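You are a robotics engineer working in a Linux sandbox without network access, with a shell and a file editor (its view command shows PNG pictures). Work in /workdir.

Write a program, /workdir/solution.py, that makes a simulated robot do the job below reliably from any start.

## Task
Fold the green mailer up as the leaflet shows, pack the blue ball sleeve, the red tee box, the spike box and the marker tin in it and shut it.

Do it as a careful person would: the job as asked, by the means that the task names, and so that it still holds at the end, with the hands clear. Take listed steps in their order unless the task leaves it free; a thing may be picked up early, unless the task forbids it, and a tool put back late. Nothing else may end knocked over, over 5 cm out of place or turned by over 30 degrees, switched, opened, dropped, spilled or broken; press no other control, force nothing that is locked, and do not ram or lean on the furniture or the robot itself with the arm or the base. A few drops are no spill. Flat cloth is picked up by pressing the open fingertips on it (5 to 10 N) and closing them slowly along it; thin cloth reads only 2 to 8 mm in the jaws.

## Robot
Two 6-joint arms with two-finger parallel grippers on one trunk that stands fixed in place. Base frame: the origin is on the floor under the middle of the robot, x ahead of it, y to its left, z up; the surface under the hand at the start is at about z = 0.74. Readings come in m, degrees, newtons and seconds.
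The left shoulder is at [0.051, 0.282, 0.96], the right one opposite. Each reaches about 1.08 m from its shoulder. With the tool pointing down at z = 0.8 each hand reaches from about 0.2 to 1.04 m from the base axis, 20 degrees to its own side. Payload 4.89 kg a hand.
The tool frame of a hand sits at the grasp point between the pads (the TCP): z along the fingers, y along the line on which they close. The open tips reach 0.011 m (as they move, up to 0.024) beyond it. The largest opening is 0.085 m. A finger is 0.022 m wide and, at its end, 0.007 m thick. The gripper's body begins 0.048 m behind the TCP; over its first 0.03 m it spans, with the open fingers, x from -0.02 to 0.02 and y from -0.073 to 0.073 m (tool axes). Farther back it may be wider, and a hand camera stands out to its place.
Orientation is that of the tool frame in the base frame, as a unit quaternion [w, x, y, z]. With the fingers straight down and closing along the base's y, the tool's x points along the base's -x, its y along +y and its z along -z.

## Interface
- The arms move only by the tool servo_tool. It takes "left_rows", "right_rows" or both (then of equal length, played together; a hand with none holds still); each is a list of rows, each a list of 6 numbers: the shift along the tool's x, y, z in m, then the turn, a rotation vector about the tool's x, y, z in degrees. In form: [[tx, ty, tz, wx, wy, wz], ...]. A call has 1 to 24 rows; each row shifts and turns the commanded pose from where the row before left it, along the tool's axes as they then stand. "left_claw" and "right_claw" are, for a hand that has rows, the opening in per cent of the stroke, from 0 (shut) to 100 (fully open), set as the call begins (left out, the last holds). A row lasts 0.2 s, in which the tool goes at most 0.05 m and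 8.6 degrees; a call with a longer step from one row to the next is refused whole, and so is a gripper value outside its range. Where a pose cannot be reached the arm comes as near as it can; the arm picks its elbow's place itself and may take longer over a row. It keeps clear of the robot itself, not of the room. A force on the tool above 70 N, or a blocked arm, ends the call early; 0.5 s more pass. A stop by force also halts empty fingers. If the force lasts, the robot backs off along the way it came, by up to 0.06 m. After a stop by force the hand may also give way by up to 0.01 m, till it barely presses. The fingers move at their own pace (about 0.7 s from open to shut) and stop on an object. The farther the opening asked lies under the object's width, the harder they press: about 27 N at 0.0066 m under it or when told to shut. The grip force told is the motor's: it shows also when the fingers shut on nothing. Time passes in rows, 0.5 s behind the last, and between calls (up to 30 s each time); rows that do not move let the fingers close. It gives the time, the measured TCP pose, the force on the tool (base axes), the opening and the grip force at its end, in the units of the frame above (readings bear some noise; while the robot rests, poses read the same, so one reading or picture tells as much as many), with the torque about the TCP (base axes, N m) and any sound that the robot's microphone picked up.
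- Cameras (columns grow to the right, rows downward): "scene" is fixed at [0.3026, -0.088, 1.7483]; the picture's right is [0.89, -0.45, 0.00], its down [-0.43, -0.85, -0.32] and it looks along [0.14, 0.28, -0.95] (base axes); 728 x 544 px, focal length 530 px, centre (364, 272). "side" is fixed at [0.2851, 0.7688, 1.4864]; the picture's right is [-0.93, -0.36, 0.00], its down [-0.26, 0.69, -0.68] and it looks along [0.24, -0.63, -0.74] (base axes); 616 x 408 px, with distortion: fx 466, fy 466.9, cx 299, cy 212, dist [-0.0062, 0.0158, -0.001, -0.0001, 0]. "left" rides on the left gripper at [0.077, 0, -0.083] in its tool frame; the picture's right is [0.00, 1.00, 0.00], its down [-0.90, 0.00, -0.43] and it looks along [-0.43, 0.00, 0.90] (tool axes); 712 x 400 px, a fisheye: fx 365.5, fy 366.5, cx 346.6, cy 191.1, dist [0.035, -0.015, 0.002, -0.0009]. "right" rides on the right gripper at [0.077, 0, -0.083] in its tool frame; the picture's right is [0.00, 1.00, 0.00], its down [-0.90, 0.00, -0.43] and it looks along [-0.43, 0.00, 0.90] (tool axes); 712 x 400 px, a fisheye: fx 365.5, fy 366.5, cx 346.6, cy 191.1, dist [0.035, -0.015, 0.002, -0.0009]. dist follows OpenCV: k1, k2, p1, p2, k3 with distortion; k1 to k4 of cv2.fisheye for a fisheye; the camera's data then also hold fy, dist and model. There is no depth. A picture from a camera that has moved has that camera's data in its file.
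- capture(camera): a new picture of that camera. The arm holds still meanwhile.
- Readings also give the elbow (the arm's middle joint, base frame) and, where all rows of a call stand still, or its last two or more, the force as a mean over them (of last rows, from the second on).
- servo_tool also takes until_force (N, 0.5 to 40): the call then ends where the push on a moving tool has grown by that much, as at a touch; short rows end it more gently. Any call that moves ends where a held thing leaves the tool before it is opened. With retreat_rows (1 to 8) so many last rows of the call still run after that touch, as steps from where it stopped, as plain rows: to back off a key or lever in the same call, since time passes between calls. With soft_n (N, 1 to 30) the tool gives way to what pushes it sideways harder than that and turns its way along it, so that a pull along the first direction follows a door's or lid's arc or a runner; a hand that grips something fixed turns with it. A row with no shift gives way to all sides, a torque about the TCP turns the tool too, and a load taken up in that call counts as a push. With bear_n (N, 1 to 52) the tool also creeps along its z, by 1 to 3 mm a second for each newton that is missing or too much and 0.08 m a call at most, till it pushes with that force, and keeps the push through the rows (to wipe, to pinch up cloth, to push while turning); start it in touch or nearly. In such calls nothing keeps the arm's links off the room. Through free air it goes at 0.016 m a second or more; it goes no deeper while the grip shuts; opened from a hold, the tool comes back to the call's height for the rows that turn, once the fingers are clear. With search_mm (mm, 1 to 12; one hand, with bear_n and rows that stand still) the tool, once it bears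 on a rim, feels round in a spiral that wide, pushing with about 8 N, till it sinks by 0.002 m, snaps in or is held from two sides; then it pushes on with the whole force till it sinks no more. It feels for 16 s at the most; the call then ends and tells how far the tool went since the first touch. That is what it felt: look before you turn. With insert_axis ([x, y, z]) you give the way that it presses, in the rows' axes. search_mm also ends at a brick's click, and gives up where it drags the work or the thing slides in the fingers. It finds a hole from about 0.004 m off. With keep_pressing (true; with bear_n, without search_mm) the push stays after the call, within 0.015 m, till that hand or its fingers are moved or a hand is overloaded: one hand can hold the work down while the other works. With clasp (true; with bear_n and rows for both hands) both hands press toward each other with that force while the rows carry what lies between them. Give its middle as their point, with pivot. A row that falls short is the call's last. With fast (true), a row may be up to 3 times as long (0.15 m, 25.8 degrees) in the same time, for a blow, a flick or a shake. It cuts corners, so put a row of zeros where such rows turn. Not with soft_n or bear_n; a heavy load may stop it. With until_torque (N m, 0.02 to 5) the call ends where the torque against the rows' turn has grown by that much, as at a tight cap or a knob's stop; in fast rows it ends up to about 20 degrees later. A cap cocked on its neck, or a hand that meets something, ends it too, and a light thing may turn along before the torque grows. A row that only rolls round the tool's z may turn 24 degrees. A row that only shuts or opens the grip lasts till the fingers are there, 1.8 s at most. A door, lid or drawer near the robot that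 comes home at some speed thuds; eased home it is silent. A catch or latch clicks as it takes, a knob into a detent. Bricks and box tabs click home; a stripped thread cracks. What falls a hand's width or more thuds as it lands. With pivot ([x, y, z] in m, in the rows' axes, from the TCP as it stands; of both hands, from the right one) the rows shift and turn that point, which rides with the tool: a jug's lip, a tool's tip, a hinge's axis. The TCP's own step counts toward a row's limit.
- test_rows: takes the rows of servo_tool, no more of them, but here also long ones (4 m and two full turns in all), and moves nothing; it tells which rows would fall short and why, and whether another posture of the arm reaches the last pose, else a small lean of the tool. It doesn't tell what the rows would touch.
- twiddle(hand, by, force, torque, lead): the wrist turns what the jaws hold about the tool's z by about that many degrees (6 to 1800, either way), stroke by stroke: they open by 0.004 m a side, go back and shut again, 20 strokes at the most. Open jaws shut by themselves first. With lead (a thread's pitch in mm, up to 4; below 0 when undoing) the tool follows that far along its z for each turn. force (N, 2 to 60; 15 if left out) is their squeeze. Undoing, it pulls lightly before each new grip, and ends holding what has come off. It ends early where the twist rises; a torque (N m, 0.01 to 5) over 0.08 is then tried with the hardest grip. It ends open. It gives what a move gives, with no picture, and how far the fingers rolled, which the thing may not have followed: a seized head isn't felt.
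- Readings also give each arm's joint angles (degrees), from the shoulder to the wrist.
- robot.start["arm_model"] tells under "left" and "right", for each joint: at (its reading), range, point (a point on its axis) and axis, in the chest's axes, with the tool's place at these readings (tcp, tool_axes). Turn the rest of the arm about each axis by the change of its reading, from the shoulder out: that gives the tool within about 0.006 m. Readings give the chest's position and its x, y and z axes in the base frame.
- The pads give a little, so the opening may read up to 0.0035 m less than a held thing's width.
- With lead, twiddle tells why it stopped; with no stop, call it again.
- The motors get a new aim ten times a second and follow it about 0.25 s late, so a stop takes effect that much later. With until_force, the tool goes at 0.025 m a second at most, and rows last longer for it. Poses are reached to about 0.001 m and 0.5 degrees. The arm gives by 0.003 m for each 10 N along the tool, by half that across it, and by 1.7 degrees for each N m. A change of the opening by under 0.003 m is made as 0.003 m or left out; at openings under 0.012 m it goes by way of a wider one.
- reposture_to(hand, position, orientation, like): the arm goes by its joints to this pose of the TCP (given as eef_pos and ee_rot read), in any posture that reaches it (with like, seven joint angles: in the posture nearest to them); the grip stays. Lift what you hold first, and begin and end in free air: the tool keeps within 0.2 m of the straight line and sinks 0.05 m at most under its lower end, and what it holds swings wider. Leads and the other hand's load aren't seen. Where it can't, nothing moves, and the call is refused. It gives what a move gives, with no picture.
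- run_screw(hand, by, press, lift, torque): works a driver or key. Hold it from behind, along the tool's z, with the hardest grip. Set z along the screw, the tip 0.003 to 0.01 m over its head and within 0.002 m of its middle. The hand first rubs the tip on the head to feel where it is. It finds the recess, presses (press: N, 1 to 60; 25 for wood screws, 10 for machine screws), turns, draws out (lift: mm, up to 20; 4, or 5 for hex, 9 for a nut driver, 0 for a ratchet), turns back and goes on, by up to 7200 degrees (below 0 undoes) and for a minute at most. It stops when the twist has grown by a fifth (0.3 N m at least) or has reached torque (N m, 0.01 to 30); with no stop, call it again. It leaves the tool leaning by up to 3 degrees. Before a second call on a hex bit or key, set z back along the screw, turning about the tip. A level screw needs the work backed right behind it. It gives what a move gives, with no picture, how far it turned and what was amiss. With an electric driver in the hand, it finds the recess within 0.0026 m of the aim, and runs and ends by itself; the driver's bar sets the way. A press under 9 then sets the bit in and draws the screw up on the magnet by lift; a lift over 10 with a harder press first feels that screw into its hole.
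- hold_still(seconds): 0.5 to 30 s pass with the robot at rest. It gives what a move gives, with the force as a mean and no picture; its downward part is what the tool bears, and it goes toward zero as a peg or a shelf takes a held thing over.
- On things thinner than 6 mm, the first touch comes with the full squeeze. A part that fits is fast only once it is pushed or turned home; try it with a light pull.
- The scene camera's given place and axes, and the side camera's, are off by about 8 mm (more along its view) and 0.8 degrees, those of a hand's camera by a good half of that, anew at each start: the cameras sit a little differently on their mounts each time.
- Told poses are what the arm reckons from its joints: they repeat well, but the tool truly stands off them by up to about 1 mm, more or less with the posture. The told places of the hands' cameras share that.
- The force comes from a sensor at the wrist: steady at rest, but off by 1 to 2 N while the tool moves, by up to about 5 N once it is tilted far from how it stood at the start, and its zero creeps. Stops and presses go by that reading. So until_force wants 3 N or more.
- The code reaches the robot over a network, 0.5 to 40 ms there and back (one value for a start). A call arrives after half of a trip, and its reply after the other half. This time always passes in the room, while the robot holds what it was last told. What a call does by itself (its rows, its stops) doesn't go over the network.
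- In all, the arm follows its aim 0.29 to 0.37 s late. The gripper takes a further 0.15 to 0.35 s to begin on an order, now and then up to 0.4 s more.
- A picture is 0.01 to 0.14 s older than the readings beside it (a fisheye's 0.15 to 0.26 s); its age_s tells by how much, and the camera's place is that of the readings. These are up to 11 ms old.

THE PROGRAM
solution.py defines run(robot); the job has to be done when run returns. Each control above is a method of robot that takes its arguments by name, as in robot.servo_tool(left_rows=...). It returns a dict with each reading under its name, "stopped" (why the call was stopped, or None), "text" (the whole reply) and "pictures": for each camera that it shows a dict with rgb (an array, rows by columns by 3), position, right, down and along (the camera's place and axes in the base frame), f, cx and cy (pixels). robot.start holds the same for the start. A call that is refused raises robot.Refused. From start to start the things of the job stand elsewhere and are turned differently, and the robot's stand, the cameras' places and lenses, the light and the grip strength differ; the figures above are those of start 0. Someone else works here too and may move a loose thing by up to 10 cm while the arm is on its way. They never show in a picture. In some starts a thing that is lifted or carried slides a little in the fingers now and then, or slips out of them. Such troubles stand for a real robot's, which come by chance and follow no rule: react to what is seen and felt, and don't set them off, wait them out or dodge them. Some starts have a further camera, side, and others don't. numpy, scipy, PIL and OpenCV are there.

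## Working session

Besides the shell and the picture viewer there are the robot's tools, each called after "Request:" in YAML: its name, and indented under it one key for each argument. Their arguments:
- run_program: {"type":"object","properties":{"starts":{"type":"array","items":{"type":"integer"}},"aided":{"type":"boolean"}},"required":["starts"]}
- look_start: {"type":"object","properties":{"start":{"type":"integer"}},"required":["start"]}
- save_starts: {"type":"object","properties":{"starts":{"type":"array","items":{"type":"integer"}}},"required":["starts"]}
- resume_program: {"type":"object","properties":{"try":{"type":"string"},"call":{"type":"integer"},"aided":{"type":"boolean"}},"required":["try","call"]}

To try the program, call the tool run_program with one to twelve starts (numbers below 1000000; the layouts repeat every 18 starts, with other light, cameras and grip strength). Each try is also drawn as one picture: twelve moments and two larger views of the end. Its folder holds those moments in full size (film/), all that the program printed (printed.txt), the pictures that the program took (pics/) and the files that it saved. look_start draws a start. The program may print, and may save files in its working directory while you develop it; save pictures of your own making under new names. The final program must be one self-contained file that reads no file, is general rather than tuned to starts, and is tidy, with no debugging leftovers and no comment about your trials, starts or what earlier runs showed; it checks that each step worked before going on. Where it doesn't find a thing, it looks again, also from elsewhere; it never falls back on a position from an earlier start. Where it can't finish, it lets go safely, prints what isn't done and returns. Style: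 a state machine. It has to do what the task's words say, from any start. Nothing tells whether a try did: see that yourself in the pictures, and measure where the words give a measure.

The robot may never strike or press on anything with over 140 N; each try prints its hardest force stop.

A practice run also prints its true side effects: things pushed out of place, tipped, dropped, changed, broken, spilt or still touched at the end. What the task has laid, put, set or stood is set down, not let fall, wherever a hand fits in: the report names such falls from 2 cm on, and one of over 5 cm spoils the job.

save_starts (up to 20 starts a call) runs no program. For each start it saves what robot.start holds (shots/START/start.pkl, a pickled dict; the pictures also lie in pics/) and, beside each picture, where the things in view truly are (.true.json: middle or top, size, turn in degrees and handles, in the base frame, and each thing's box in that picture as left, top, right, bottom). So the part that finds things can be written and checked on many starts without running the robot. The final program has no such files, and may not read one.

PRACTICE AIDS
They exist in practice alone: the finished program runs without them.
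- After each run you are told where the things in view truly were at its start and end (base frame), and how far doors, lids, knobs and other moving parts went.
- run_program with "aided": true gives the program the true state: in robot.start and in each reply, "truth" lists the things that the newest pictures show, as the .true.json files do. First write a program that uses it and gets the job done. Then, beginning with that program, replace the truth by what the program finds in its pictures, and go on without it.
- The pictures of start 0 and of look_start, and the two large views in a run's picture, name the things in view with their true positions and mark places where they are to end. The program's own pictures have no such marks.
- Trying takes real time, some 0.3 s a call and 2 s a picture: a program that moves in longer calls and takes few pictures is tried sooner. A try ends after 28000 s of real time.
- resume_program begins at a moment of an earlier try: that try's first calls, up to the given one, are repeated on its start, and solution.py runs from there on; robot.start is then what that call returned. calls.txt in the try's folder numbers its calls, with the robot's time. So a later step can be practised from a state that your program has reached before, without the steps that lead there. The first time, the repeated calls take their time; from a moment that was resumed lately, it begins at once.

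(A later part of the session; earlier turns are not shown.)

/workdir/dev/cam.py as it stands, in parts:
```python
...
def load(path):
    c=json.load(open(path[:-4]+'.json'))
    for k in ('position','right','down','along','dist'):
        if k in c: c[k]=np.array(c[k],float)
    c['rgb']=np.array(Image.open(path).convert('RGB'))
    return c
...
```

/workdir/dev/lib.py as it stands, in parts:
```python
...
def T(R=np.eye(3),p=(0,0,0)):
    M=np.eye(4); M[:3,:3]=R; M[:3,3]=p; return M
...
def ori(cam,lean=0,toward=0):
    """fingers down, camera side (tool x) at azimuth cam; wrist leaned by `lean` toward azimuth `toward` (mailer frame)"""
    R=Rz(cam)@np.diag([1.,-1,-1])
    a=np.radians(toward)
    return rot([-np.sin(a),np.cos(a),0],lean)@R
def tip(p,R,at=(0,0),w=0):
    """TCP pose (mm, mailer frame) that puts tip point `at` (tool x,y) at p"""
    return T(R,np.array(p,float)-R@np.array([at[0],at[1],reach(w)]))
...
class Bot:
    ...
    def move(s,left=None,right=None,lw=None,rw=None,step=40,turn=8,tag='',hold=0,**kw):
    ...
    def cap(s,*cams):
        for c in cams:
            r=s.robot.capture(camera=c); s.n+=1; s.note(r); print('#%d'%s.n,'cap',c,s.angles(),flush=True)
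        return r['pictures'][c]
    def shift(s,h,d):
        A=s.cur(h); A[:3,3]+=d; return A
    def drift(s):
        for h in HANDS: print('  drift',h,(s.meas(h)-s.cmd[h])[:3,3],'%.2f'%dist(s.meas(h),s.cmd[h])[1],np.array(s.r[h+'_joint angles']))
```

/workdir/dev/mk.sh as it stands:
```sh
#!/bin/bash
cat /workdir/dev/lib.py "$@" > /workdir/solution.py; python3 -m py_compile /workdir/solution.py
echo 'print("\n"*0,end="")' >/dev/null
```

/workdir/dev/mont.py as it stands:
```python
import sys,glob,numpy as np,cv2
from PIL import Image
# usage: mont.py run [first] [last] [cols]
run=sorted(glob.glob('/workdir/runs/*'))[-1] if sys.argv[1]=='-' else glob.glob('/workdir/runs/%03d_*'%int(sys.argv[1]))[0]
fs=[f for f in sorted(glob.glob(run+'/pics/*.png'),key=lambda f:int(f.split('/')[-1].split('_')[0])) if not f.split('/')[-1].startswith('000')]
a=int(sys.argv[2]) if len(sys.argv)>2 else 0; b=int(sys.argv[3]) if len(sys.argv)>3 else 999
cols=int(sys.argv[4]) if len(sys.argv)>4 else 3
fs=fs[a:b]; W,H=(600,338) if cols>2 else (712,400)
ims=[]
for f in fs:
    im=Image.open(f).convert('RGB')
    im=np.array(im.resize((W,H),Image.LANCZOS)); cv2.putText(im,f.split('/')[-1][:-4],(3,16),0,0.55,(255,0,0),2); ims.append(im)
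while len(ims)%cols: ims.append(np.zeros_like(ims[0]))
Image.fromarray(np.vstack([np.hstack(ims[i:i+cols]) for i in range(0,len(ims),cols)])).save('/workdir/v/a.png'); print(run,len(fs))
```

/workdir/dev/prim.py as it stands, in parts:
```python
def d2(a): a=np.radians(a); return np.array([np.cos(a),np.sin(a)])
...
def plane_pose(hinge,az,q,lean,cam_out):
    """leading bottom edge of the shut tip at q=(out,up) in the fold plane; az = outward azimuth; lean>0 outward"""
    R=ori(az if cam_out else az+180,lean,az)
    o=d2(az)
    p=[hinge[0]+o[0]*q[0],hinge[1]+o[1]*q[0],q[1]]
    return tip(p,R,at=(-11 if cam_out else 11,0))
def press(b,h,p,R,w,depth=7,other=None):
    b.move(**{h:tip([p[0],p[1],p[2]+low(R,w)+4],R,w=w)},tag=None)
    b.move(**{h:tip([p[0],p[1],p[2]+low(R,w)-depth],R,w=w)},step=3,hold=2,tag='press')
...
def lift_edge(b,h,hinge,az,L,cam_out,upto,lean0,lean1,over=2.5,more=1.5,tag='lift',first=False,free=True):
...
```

View /workdir/shots/4/pics/000_scene.png

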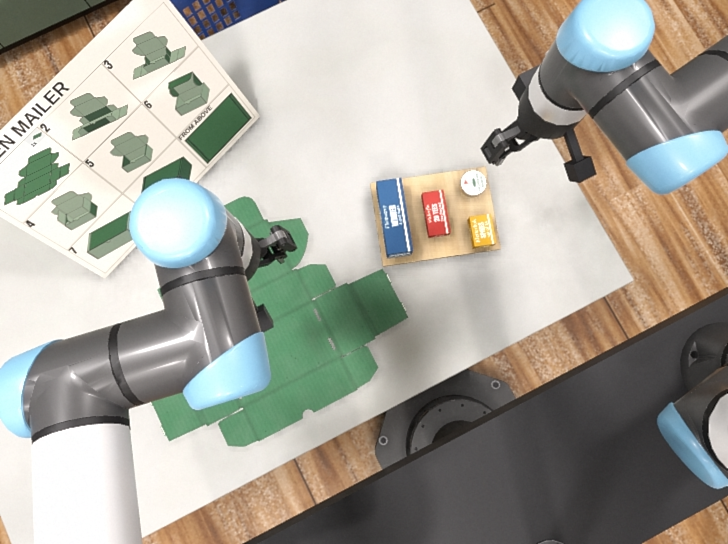

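View /workdir/v/leaf.png

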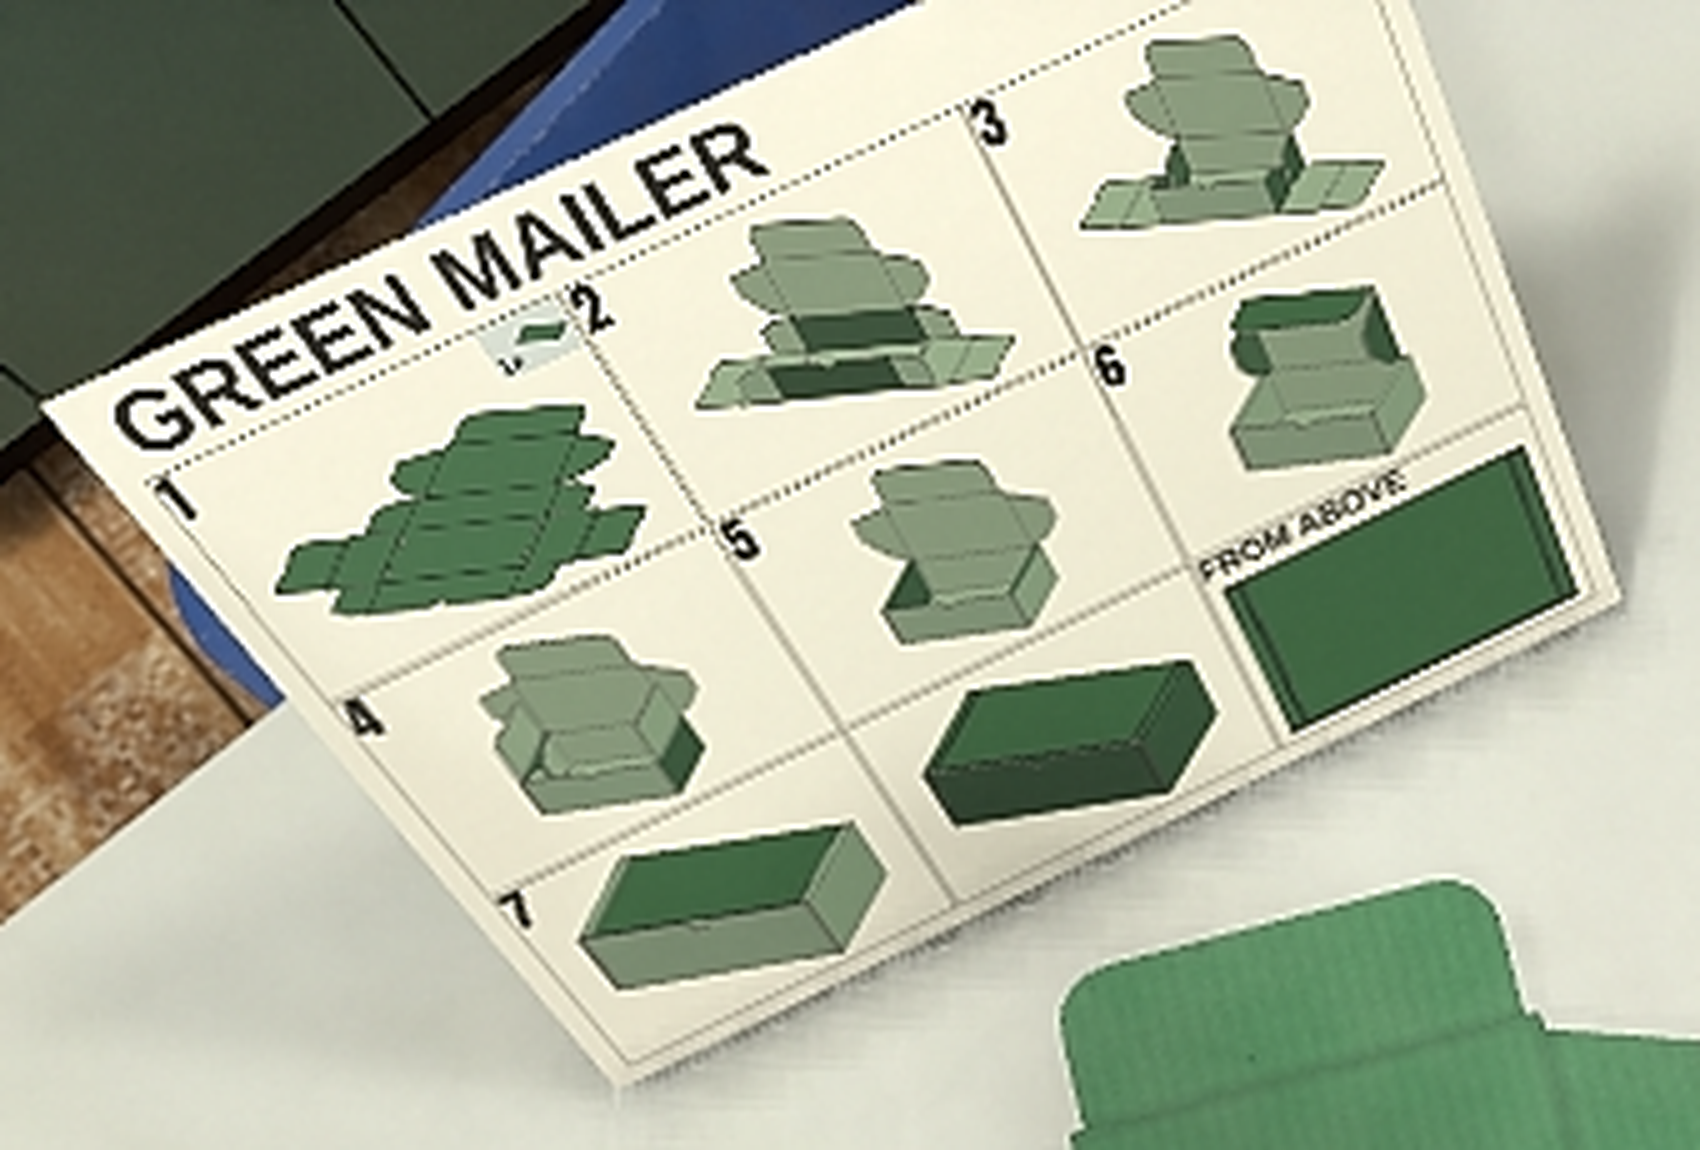

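View /workdir/v/blank.png

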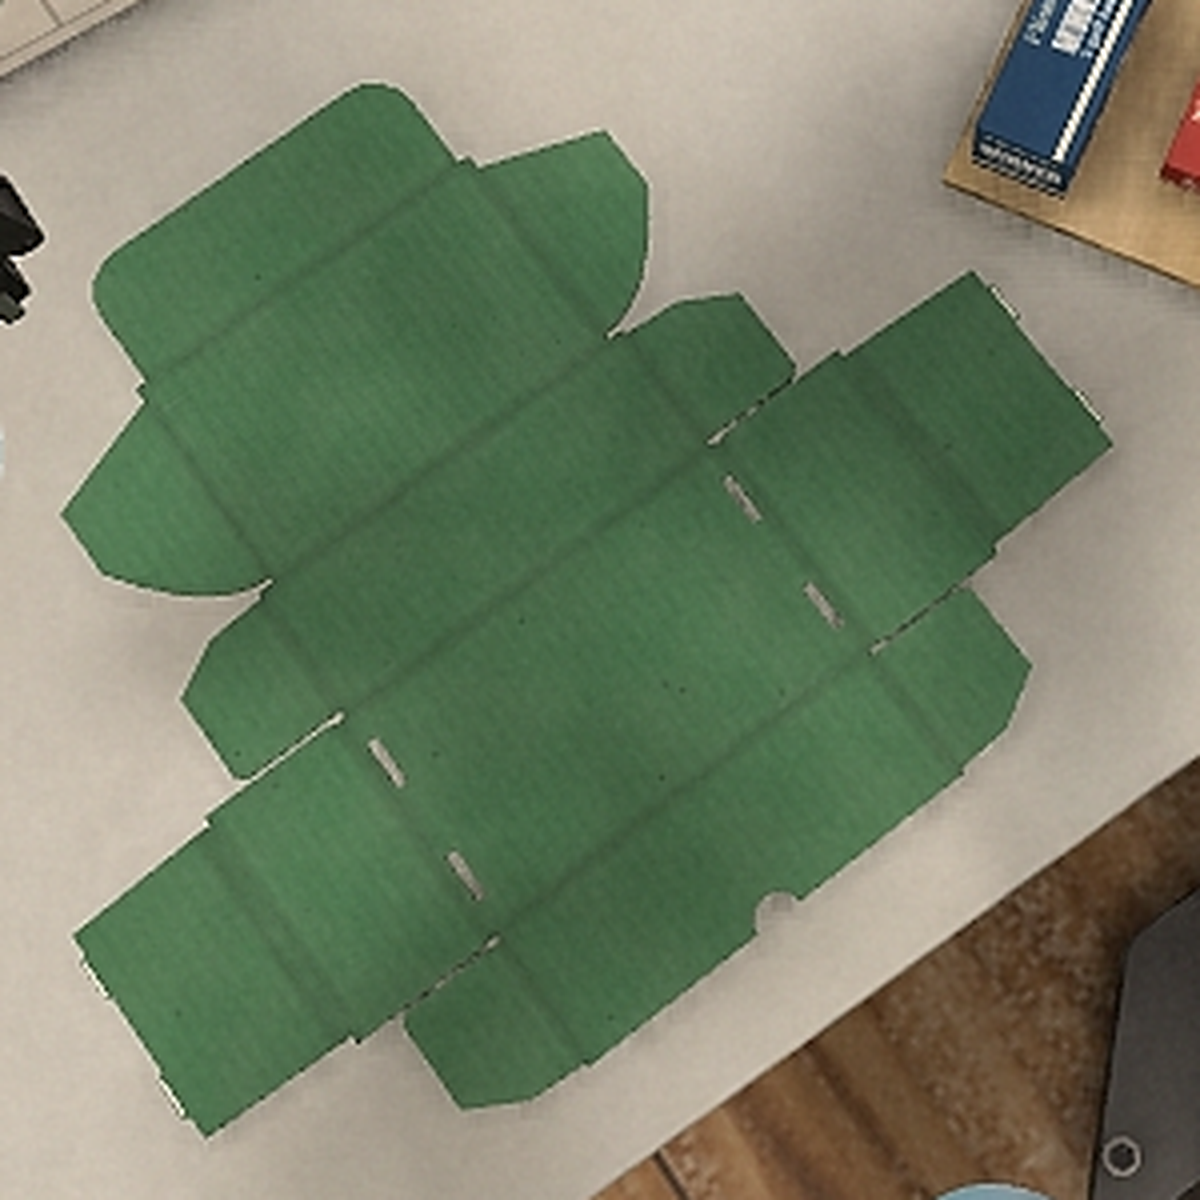

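```bash
cd /workdir/dev; grep -h -i "reach\|short" ../runs/*/printed.txt | head -5
cat >> prim.py <<'EOF'
def hinge_pt(lens,angs):
    p=np.array([0,1.5]);a=0
    for L,t in zip(lens,angs):
        a+=t; p=p+d2(a)*L
    return p
def tuck_pose(u,B,lid,th,s=55,dr=0):
    """TCP pinching the tuck, whose absolute direction is th"""
    q=hinge_pt((66.5,110),(B,lid)); e=q-[0,1.5]; q=q+dr*e/np.linalg.norm(e)+s*d2(th)
    return T(ori(180,90-th,90),[u,56.5+q[0],q[1]])
EOF
cat > e4.py <<'EOF'
def run(robot):
    b=Bot(robot)
    H=(-20,56.5)
    b.move(left=plane_pose(H,90,[235.5+6,80],0,False),right=tip([-10,160,90],ori(-45,35,-45)),lw=0,rw=0,tag='go')
    R2=ori(-45,35,-45)
    press(b,'right',[-10,160,3],R2,0,12)
    lift_edge(b,'left',(-20,233),90,60,False,24,-20,-20,first=True)
    lift_edge(b,'left',(-20,233),90,60,False,56,-10,-10)
    RR=ori(0,10,0); V=ori(180)
    u=0
    b.move(right=[b.shift('right',[0,0,60]),tip([195,0,90],RR,w=80)],rw=80,left=[b.shift('left',[0,0,30]),tip([u,285,80],V,w=30)],lw=30,tag='go')
    press(b,'right',[195,0,3],RR,80,9)
    b.move(left=[tip([u,285,8],V,w=30)],tag='down')
    path=[tip([u,233+60*np.cos(np.radians(a))+1.5-15,1.5+60*np.sin(np.radians(a))-dz],V,w=30) for a,dz in ((25,18),(35,19),(45,21),(55,24),(65,26),(76,27))]
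    b.move(left=path,step=6,hold=1,tag='raise')
    b.move(left=tuck_pose(u,0,0,90),lw=0,hold=4,tag='pinch')
    b.cap('side')
    TP=lambda *a,**k:tuck_pose(u,*a,**k)
    def sweep(keys,tag,n=4):
        P=[]
        for k0,k1 in zip(keys[:-1],keys[1:]):
            for s in np.linspace(0,1,n+1)[1:]: P.append(TP(*(np.array(k0)*(1-s)+np.array(k1)*s)))
        b.move(left=P,hold=2,tag=tag)
    sweep([(0,0,90),(30,15,90)],'a')
    sweep([(30,15,90),(60,25,95)],'b')
    sweep([(60,25,95),(90,25,110)],'c')
    b.cap('side')
    sweep([(90,25,110),(120,25,130)],'d')
    b.cap('side')
    sweep([(120,25,130),(80,8,85),(50,0,65)],'e')
    sweep([(50,0,65),(60,-20,60),(80,-40,60)],'f')
    b.cap('side')
    sweep([(80,-40,60),(110,-45,70),(136,-45,80)],'g')
    b.cap('side')
    sweep([(136,-45,80),(88,-18,60)],'h')
    b.move(lw=50,hold=4,tag='open')
    b.move(left=b.shift('left',[0,30,70]),tag='up')
    b.cap('side','scene')
    b.drift()
EOF
./mk.sh prim.py e4.py
```

```text
{'stopped': None, 'text': 'every row is in reach', 'every row is in reach': '', 'truth': [{'name': 'green mailer', 'centre': [0.429, 0.252, 0.741], 'size': [0.201, 0.113, 0.003], 'yaw': -90.0, 'tilt': 0, 'foot_top_z': [0.74, 0.743]}, {'name': 'blue ball sleeve', 'centre': [0.549, -0.045, 0.772], 'size': [0.135, 0.046, 0.046], 'yaw': -19.0, 'tilt': 0, 'foot_top_z': [0.749, 0.795]}, {'name': 'green mailer inside', 'top': [0.433, 0.252, 0.743], 'size': [0.157, 0.086], 'yaw': -90.0}, {'name': 'red tee box', 'centre': [0.524, -0.119, 0.76], 'size': [0.082, 0.04, 0.022], 'yaw': -19.0, 'tilt': 0, 'foot_top_z': [0.749, 0.771]}, {'name': 'spike box', 'centre': [0.457, -0.178, 0.762], 'size': [0.056, 0.04, 0.026], 'yaw': -19.0, 'tilt': 0, 'foot_top_z': [0.749, 0.775]}, {'name': 'marker tin', 'centre': [0.543, -0.207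, 0.759], 'size': [0.048, 0.048, 0.02], 'yaw': -19.0, 'tilt': 0, 'foot_top_z': [0.749, 0.769]}, {'name': 'green mailer tuck flap', 'centre': [0.692, 0.253, 0.741], 'handles': [[0.714, 0.253, 0.741]], 'moves': 'turns', 'axis': [0.0, -1.0, 0.0], 'pivot': [0.662, 0.253, 0.741], 'now': -0.0, 'shut_open': [90.0, 0.0]}, {'name': 'green mailer lid', 'centre': [0.608, 0.253, 0.741], 'moves': 'turns', 'axis': [0.0, -1.0, 0.0], 'pivot': [0.553, 0.253, 0.741], 'now': -0.0, 'shut_open': [90.0, 0.0]}, {'name': 'green mailer right lid wing', 'centre': [0.608, 0.138, 0.741], 'handles': [[0.619, 0.113, 0.741]], 'moves': 'turns', 'axis': [-1.0, 0.0, 0.0], 'pivot': [0.606, 0.163, 0.741], 'now': 0.0, 'shut_open': [90.0, 0.0]}, {'name': 'green mailer back wall', 'centre': [0.519, 0.252, 0.741], 'moves': 'turns', 'axis': [0.0, -1.0, 0.0], 'pivot': [0.486, 0.252, 0.741], 'now': -0.0, 'shut_open': [90.0, 0.0]}, {'name': 'green mailer right back ear', 'centre': [0.518, 0.13, 0.741], 'handles': [[0.514, 0.11, 0.741]], 'moves': 'turns', 'axis': [-1.0, 0.0, 0.0], 'pivot': [0.52, 0.155, 0.741], 'now': 0.0, 'shut_open': [90.0, 0.0]}, {'name': 'green mailer left lid wing', 'centre': [0.607, 0.367, 0.741], 'handles': [[0.618, 0.392, 0.741]], 'moves': 'turns', 'axis': [1.0, 0.0, 0.0], 'pivot': [0.606, 0.342, 0.741], 'now': 0.0, 'shut_open': [90.0, 0.0]}, {'name': 'mailer leaflet', 'centre': [0.863, 0.317, 0.873], 'size': [0.42, 0.193, 0.265], 'yaw': -69.0, 'tilt': 0, 'foot_top_z': [0.74, 1.005]}, {'name': 'green mailer left back ear', 'centre': [0.517, 0.375, 0.741], 'handles': [[0.513, 0.394, 0.741]], 'moves': 'turns', 'axis': [1.0, 0.0, 0.0], 'pivot': [0.519, 0.35, 0.741], 'now': 0.0, 'shut_open': [90.0, 0.0]}, {'name': 'green mailer right outer wall', 'centre': [0.43, 0.118, 0.741], 'moves': 'turns',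 'axis': [-1.0, 0.0, 0.0], 'pivot': [0.429, 0.151, 0.741], 'now': -0.0, 'shut_open': [90.0, 0.0]}, {'name': 'green mailer right wall top', 'centre': [0.43, 0.081, 0.741], 'moves': 'turns', 'axis': [-1.0, 0.0, 0.0], 'pivot': [0.43, 0.084, 0.741], 'now': 0.0, 'shut_open': [90.0, 0.0]}], 'pictures': {}}
#4 down t7 L [ -50.3 -133.2   35.5] F[0.2 0.4 1.2] w0 | 0 0 1 y-0 t0 left hand out of reach, approached as far as the arm can: row 2 (row 2: the arm would meet the robot's body; short by 0.028 m and 0.0 degrees)
```

Request:
run_program:
  starts: [4]
  aided: true

```text
start 4: the program ran to its end; ended at 58 s after 35 calls; force stops 0; side effects: prize box right inner is still touched; picture: runs/011_start4/film.png
truly, at the start (base frame, m): green mailer middle [0.429, 0.252, 0.741], turned -90.0 degrees; blue ball sleeve middle [0.549, -0.045, 0.772], turned -19.0 degrees; green mailer inside top [0.433, 0.252, 0.743], turned -90.0 degrees; red tee box middle [0.524, -0.119, 0.76], turned -19.0 degrees; spike box middle [0.457, -0.178, 0.762], turned -19.0 degrees; marker tin middle [0.543, -0.207, 0.759], turned -19.0 degrees; prize goods board middle [0.524, -0.119, 0.744], turned -19.0 degrees; green mailer back wall middle [0.519, 0.252, 0.741], turned to -0.0 degrees (shut 90.0, open 0.0); green mailer right back ear middle [0.518, 0.13, 0.741], turned to 0.0 degrees (shut 90.0, open 0.0); green mailer lid middle [0.608, 0.253, 0.741], turned to -0.0 degrees (shut 90.0, open 0.0); green mailer right lid wing middle [0.608, 0.138, 0.741], turned to 0.0 degrees (shut 90.0, open 0.0); green mailer right outer wall middle [0.43, 0.118, 0.741], turned to -0.0 degrees (shut 90.0, open 0.0); green mailer right wall top middle [0.43, 0.081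, 0.741], turned to 0.0 degrees (shut 90.0, open 0.0); green mailer left back ear middle [0.517, 0.375, 0.741], turned to 0.0 degrees (shut 90.0, open 0.0); green mailer tuck flap middle [0.692, 0.253, 0.741], turned to -0.0 degrees (shut 90.0, open 0.0); green mailer right inner wall middle [0.43, 0.044, 0.741], turned to 0.0 degrees (shut 90.0, open 0.0)
truly, at the end (base frame, m): green mailer middle [0.426, 0.254, 0.742], turned -89.0 degrees; blue ball sleeve middle [0.549, -0.045, 0.772], turned -19.0 degrees; green mailer inside top [0.43, 0.254, 0.743], turned -89.0 degrees; red tee box middle [0.524, -0.119, 0.76], turned -19.0 degrees; spike box middle [0.457, -0.178, 0.762], turned -19.0 degrees; marker tin middle [0.543, -0.207, 0.759], turned -19.0 degrees; green mailer right inner wall middle [0.431, 0.047, 0.741], turned to 0.4 degrees (shut 90.0, open 0.0); green mailer right wall top middle [0.43, 0.083, 0.741], turned to -0.3 degrees (shut 90.0, open 0.0); green mailer right outer wall middle [0.429, 0.12, 0.742], turned to -0.1 degrees (shut 90.0, open 0.0); green mailer right back ear middle [0.508, 0.134, 0.764], turned to 0.1 degrees (shut 90.0, open 0.0); green mailer tuck flap middle [0.596, 0.259, 0.912], turned to -3.0 degrees (shut 90.0, open 0.0); green mailer right front ear middle [0.34, 0.13, 0.742], turned to 0.0 degrees (shut 90.0, open 0.0); green mailer right lid wing middle [0.558, 0.143, 0.837], turned to 0.1 degrees (shut 90.0, open 0.0); green mailer lid middle [0.555, 0.258, 0.837], turned to 17.5 degrees (shut 90.0, open 0.0); prize goods board middle [0.524, -0.119, 0.744], turned -19.0 degrees; green mailer back wall middle [0.506, 0.256, 0.765], turned to 44.7 degrees (shut 90.0, open 0.0)
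truly, parts that move: green mailer back wall turns from 90 (shut) to 0 (open) degrees: -0 at the start, -0 to 83 on the way, 44.7 at the end; green mailer right back ear turns from 90 (shut) to 0 (open) degrees: 0 at the start, 0 to 0.1 on the way, 0.1 at the end; green mailer lid turns from 90 (shut) to 0 (open) degrees: -0 at the start, -0.3 to 43.4 on the way, 17.5 at the end; green mailer right lid wing turns from 90 (shut) to 0 (open) degrees: 0 at the start, 0 to 0.1 on the way, 0.1 at the end; green mailer right outer wall turns from 90 (shut) to 0 (open) degrees: -0 at the start, -10.3 to -0 on the way, -0.1 at the end; green mailer right wall top turns from 90 (shut) to 0 (open) degrees: 0 at the start, -0.5 to 3.8 on the way, -0.3 at the end; green mailer left back ear turns from 90 (shut) to 0 (open) degrees: 0 at the start, 0 to 0.1 on the way, 0.1 at the end; green mailer tuck flap turns from 90 (shut) to 0 (open) degrees: -0 at the start, -39.7 to 88.3 on the way, -3 at the end
 0.  11.1 -0.1] w0 | 0 0 2 y-0 t0
#7 lift t13 L [-20.6 299.1  27.3] F[-0.4 11.2  1. ] w0 tuck=23 | 0 -1 2 y-0 t0
#8 free t14 L [-19.9 311.1  27.6] F[ 1.2 -1.3 -0.2] w0 tuck=5 | 0 -1 2 y-0 t0
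#10 edge t18 L [-19.6 304.6   1.8] F[ 2.6 10.   1.8] w0 tuck=5 | 0 -1 2 y-0 t0
#11 lift t21 L [-19.5 278.   48.2] F[2.1 4.2 0.5] w0 tuck=57 | 0 -1 2 y-0 t0
#12 free t22 L [-19.5 311.   55.9] F[ 0.5 -1.3 -0.5] w0 tuck=25 | 0 -1 2 y-0 t0
#13 go t26 L [  0.  285.   78.8] F[0.  0.3 1.1] w30 R [195.5   0.6  90.3] F[-0.1  0.8 -0.6] w80 tuck=25 | 0 -1 2 y-0 t0
#15 press t29 R [195.4   1.1   4.4] F[ 2.2 -0.6 20.4] w82 tuck=25 | 0 -1 2 y-0 t0
#16 down t30 L [  0.1 285.3   8.3] F[0.8 1.4 2.9] w30 tuck=9 | 0 -1 2 y-0 t0
#17 raise t33 L [ -0.2 235.8  33.4] F[1.  5.3 2.6] w31 tuck=64 | 1 -10 2 y2 t0
#18 pinch t36 L [  1.2 231.   33.3] F[ 3.5 -4.4  7.1] w4 tuck=88 | -2 -3 2 y1 t0
#19 cap side tuck=88 | -2 -3 2 y1 t0
#20 a t38 L [  0.7 192.1 141.4] F[ 2.5  1.9 -0.8] w3 B=30 lid=12 tuck=49 oR=-2 | -2 -4 3 y2 t0
#21 b t40 L [  2.4  98.1 202.2] F[6.  4.3 8.7] w4 B=66 lid=12 tuck=19 oR=-2 | -2 -5 2 y2 t0
#22 c t42 L [  2.5  -0.5 198.3] F[ 8.  -0.7  7.8] w4 B=83 lid=33 tuck=-5 oR=-5 iR=2 | -2 -5 4 y2 t1
#23 cap side B=83 lid=33 tuck=-5 oR=-5 iR=2 | -2 -5 4 y2 t1
#24 d t44 L [  2.8 -63.4 166.3] F[10.3 -2.3  4.2] w4 lid=40 tuck=-16 oR=-8 tR=2 iR=4 | -2 -4 5 y2 t2 left hand out of reach, approached as far as the arm can: row 3 (row 3: the arm would meet the robot's body; short by 0.007 m and 1.0 degrees)
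#25 cap side lid=40 tuck=-16 oR=-8 tR=2 iR=4 | -2 -4 5 y2 t2
#26 e t47 L [  1.1 205.9 152.6] F[ 2.4 -3.1  0.1] w3 B=33 lid=12 tuck=14 oR=-10 tR=4 iR=6 | -2 -2 11 y1 t1
#27 f t50 L [  0.8 192.6 156.5] F[2.  3.1 3.4] w3 B=38 lid=15 tuck=2 oR=-2 | -2 -3 2 y1 t1
#28 cap side B=38 lid=15 tuck=2 oR=-2 | -2 -3 2 y1 t1
#29 g t52 L [  1.9  40.3 198. ] F[6.4 0.8 8.6] w3 B=70 lid=43 tuck=-40 oR=-4 iR=2 | -2 -3 3 y1 t1
#30 cap side B=70 lid=43 tuck=-40 oR=-4 iR=2 | -2 -3 3 y1 t1
#31 h t54 L [  0.1 139.9 194.4] F[1.2 0.7 0.9] w3 B=57 lid=17 tuck=-19 oR=-7 tR=2 iR=4 | -2 -3 7 y1 t1
#32 open t56 L [ -0.1 141.6 197.7] F[-0.3  0.5  1.7] w50 lid=17 tuck=-4 | -2 -3 2 y1 t0
#33 up t58 L [ -0.4 179.3 263.9] F[1.  0.7 1.3] w50 B=45 lid=18 tuck=-3 | -2 -3 2 y1 t0
#34 cap side B=45 lid=18 tuck=-3 | -2 -3 2 y1 t0
#35 cap scene B=45 lid=18 tuck=-3 | -2 -3 2 y1 t0
  drift left [37.6  0.4 -8.4] 6.10 [  2.7  34.3   0.   61.   59.2  88.4 -87.8]
  drift right [1.5 1.2 7.2] 0.39 [ 35.8  34.3   0.  112.6 153.   81.6 -53.7]
```

View /workdir/v/top.png

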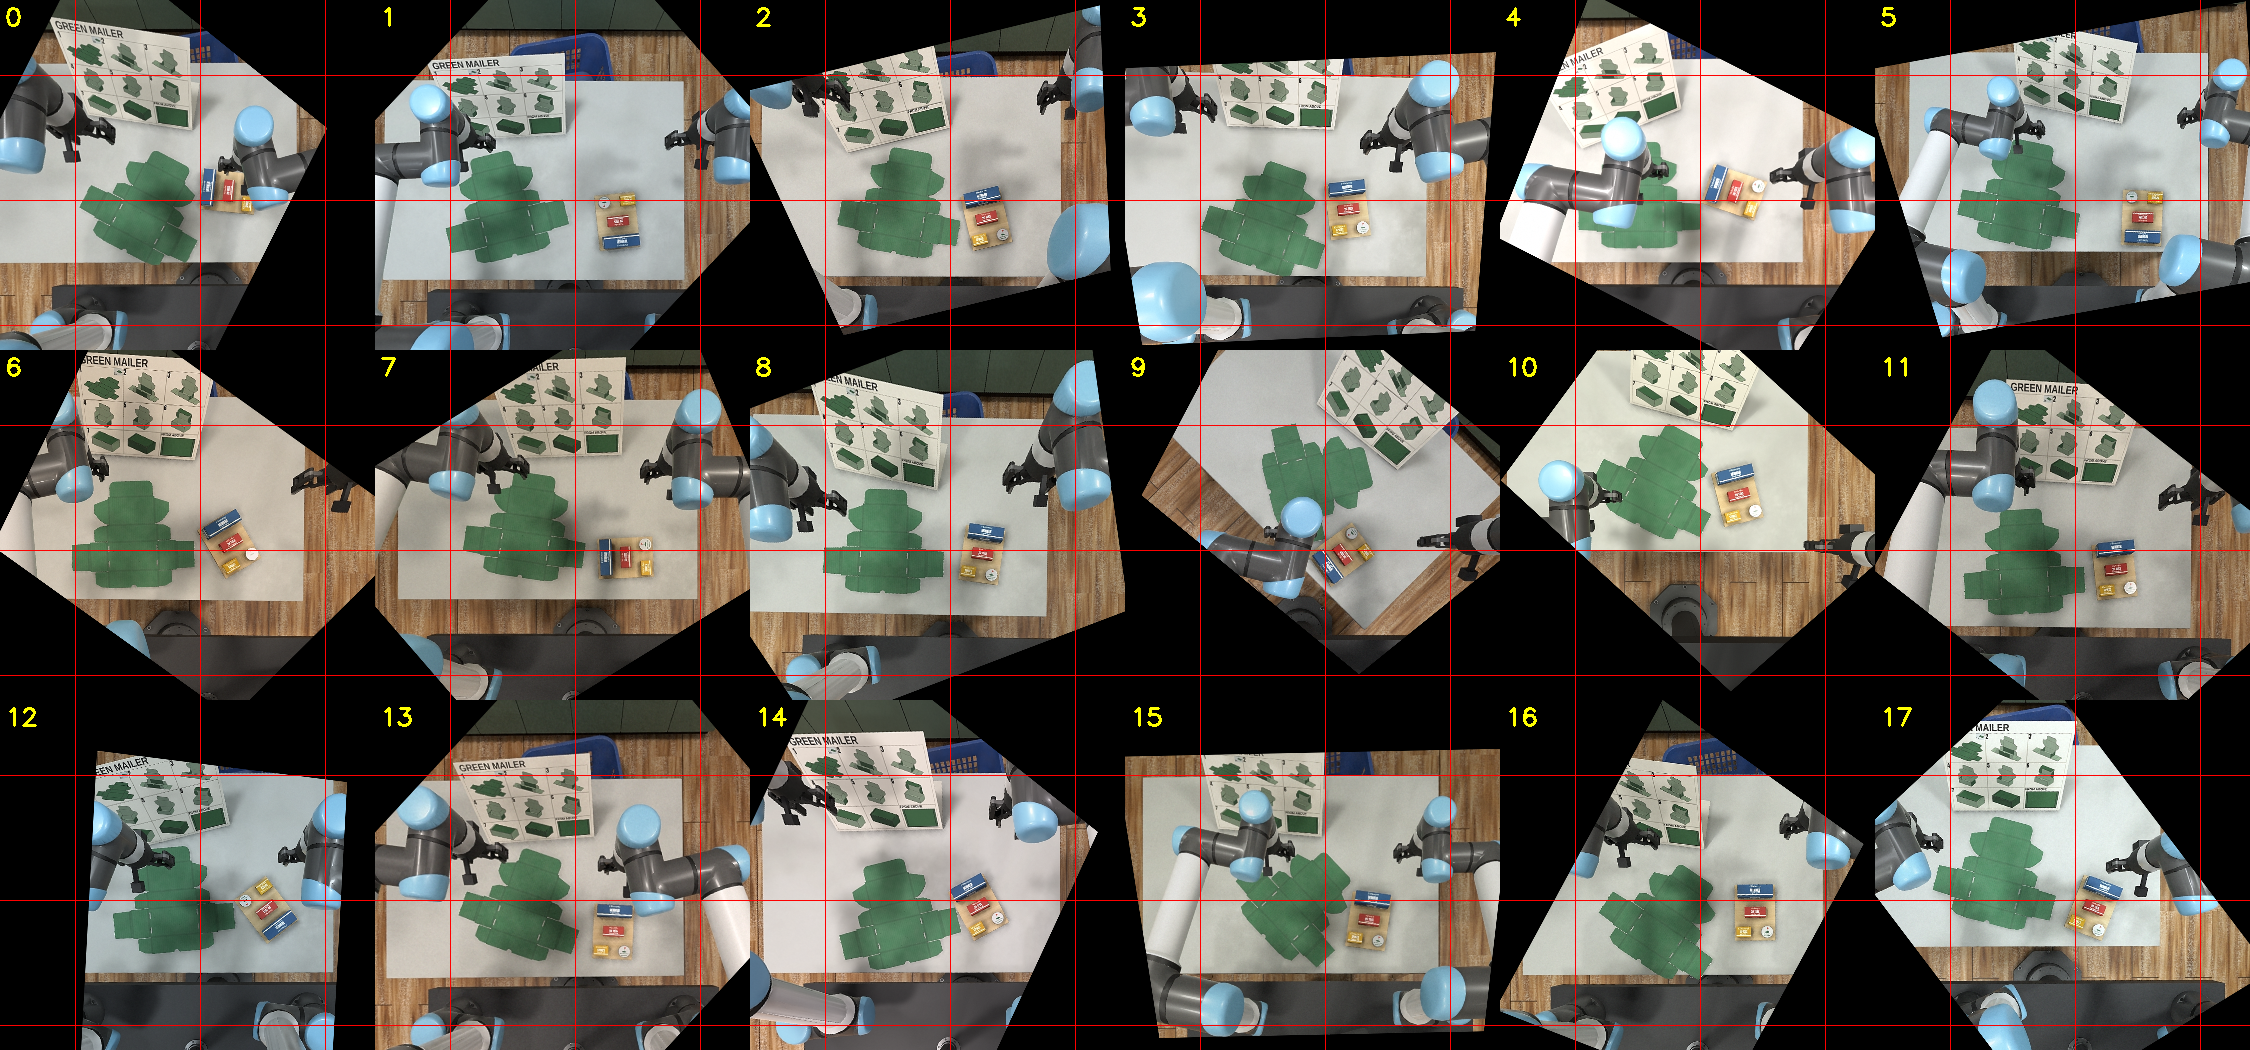

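```bash
cd /workdir; python3 dev/mont.py - 0 9 3; python3 -c "
import pickle,json
s=pickle.load(open('shots/4/start.pkl','rb'))
print(json.dumps(s['arm_model'])[:3000])
"
```

```text
/workdir/runs/011_start4 7
{"left": {"at": [10.23, 2.57, 0.0, 103.79, 106.34, 90.0, 10.22], "range": [[-170.0, 170.0], [-95.0, 112.0], [0.0, 0.0], [2.0, 164.0], [-66.0, 273.0], [-170.0, 170.0], [-175.0, 175.0]], "point": [[0.06, 0.42, 0.0], [0.0355, 0.2842, 0.0], [0.0355, 0.2842, 0.0], [0.0775, 0.4097, 0.4246], [0.4477, 0.3429, 0.3142], [0.4251, 0.2179, 0.3142], [0.5235, 0.2002, 0.2141]], "axis": [[0.0, 0.0, -1.0], [0.1776, 0.9841, 0.0], [0.0, 0.0, 0.0], [0.1776, 0.9841, 0.0], [-0.1776, -0.9841, 0.0], [0.9841, -0.1776, -0.0004], [0.0004, 0.0, 1.0]], "slides": [false, false, false, false, false, false, false], "tcp": [0.5235, 0.2002, 0.0721], "tool_axes": [[-1.0, 0.0001, 0.0004], [0.0001, 1.0, 0.0], [-0.0004, 0.0, -1.0]]}, "right": {"at": [7.65, 0.88, 0.0, 108.48, 109.37, 90.0, 7.69], "range": [[-170.0, 170.0], [-95.0, 112.0], [0.0, 0.0], [2.0, 164.0], [-66.0, 273.0], [-170.0, 170.0], [-175.0, 175.0]], "point": [[0.06, -0.42, 0.0], [0.0416, -0.2832, 0.0], [0.0416, -0.2832, 0.0], [0.0655, -0.4122, 0.4249], [0.4321, -0.3629, 0.295], [0.4151, -0.2371, 0.295], [0.5143, -0.2237, 0.195]], "axis": [[0.0, 0.0, 1.0], [-0.1332, 0.9911, 0.0], [0.0, 0.0, 0.0], [-0.1332, 0.9911, 0.0], [0.1332, -0.9911, 0.0], [-0.9911, -0.1332, -0.0003], [0.0003, 0.0001, -1.0]], "slides": [false, false, false, false, false, false, false], "tcp": [0.5143, -0.2237, 0.053], "tool_axes": [[-1.0, 0.0006, -0.0003], [0.0006, 1.0, 0.0001], [0.0003, 0.0001, -1.0]]}}
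```

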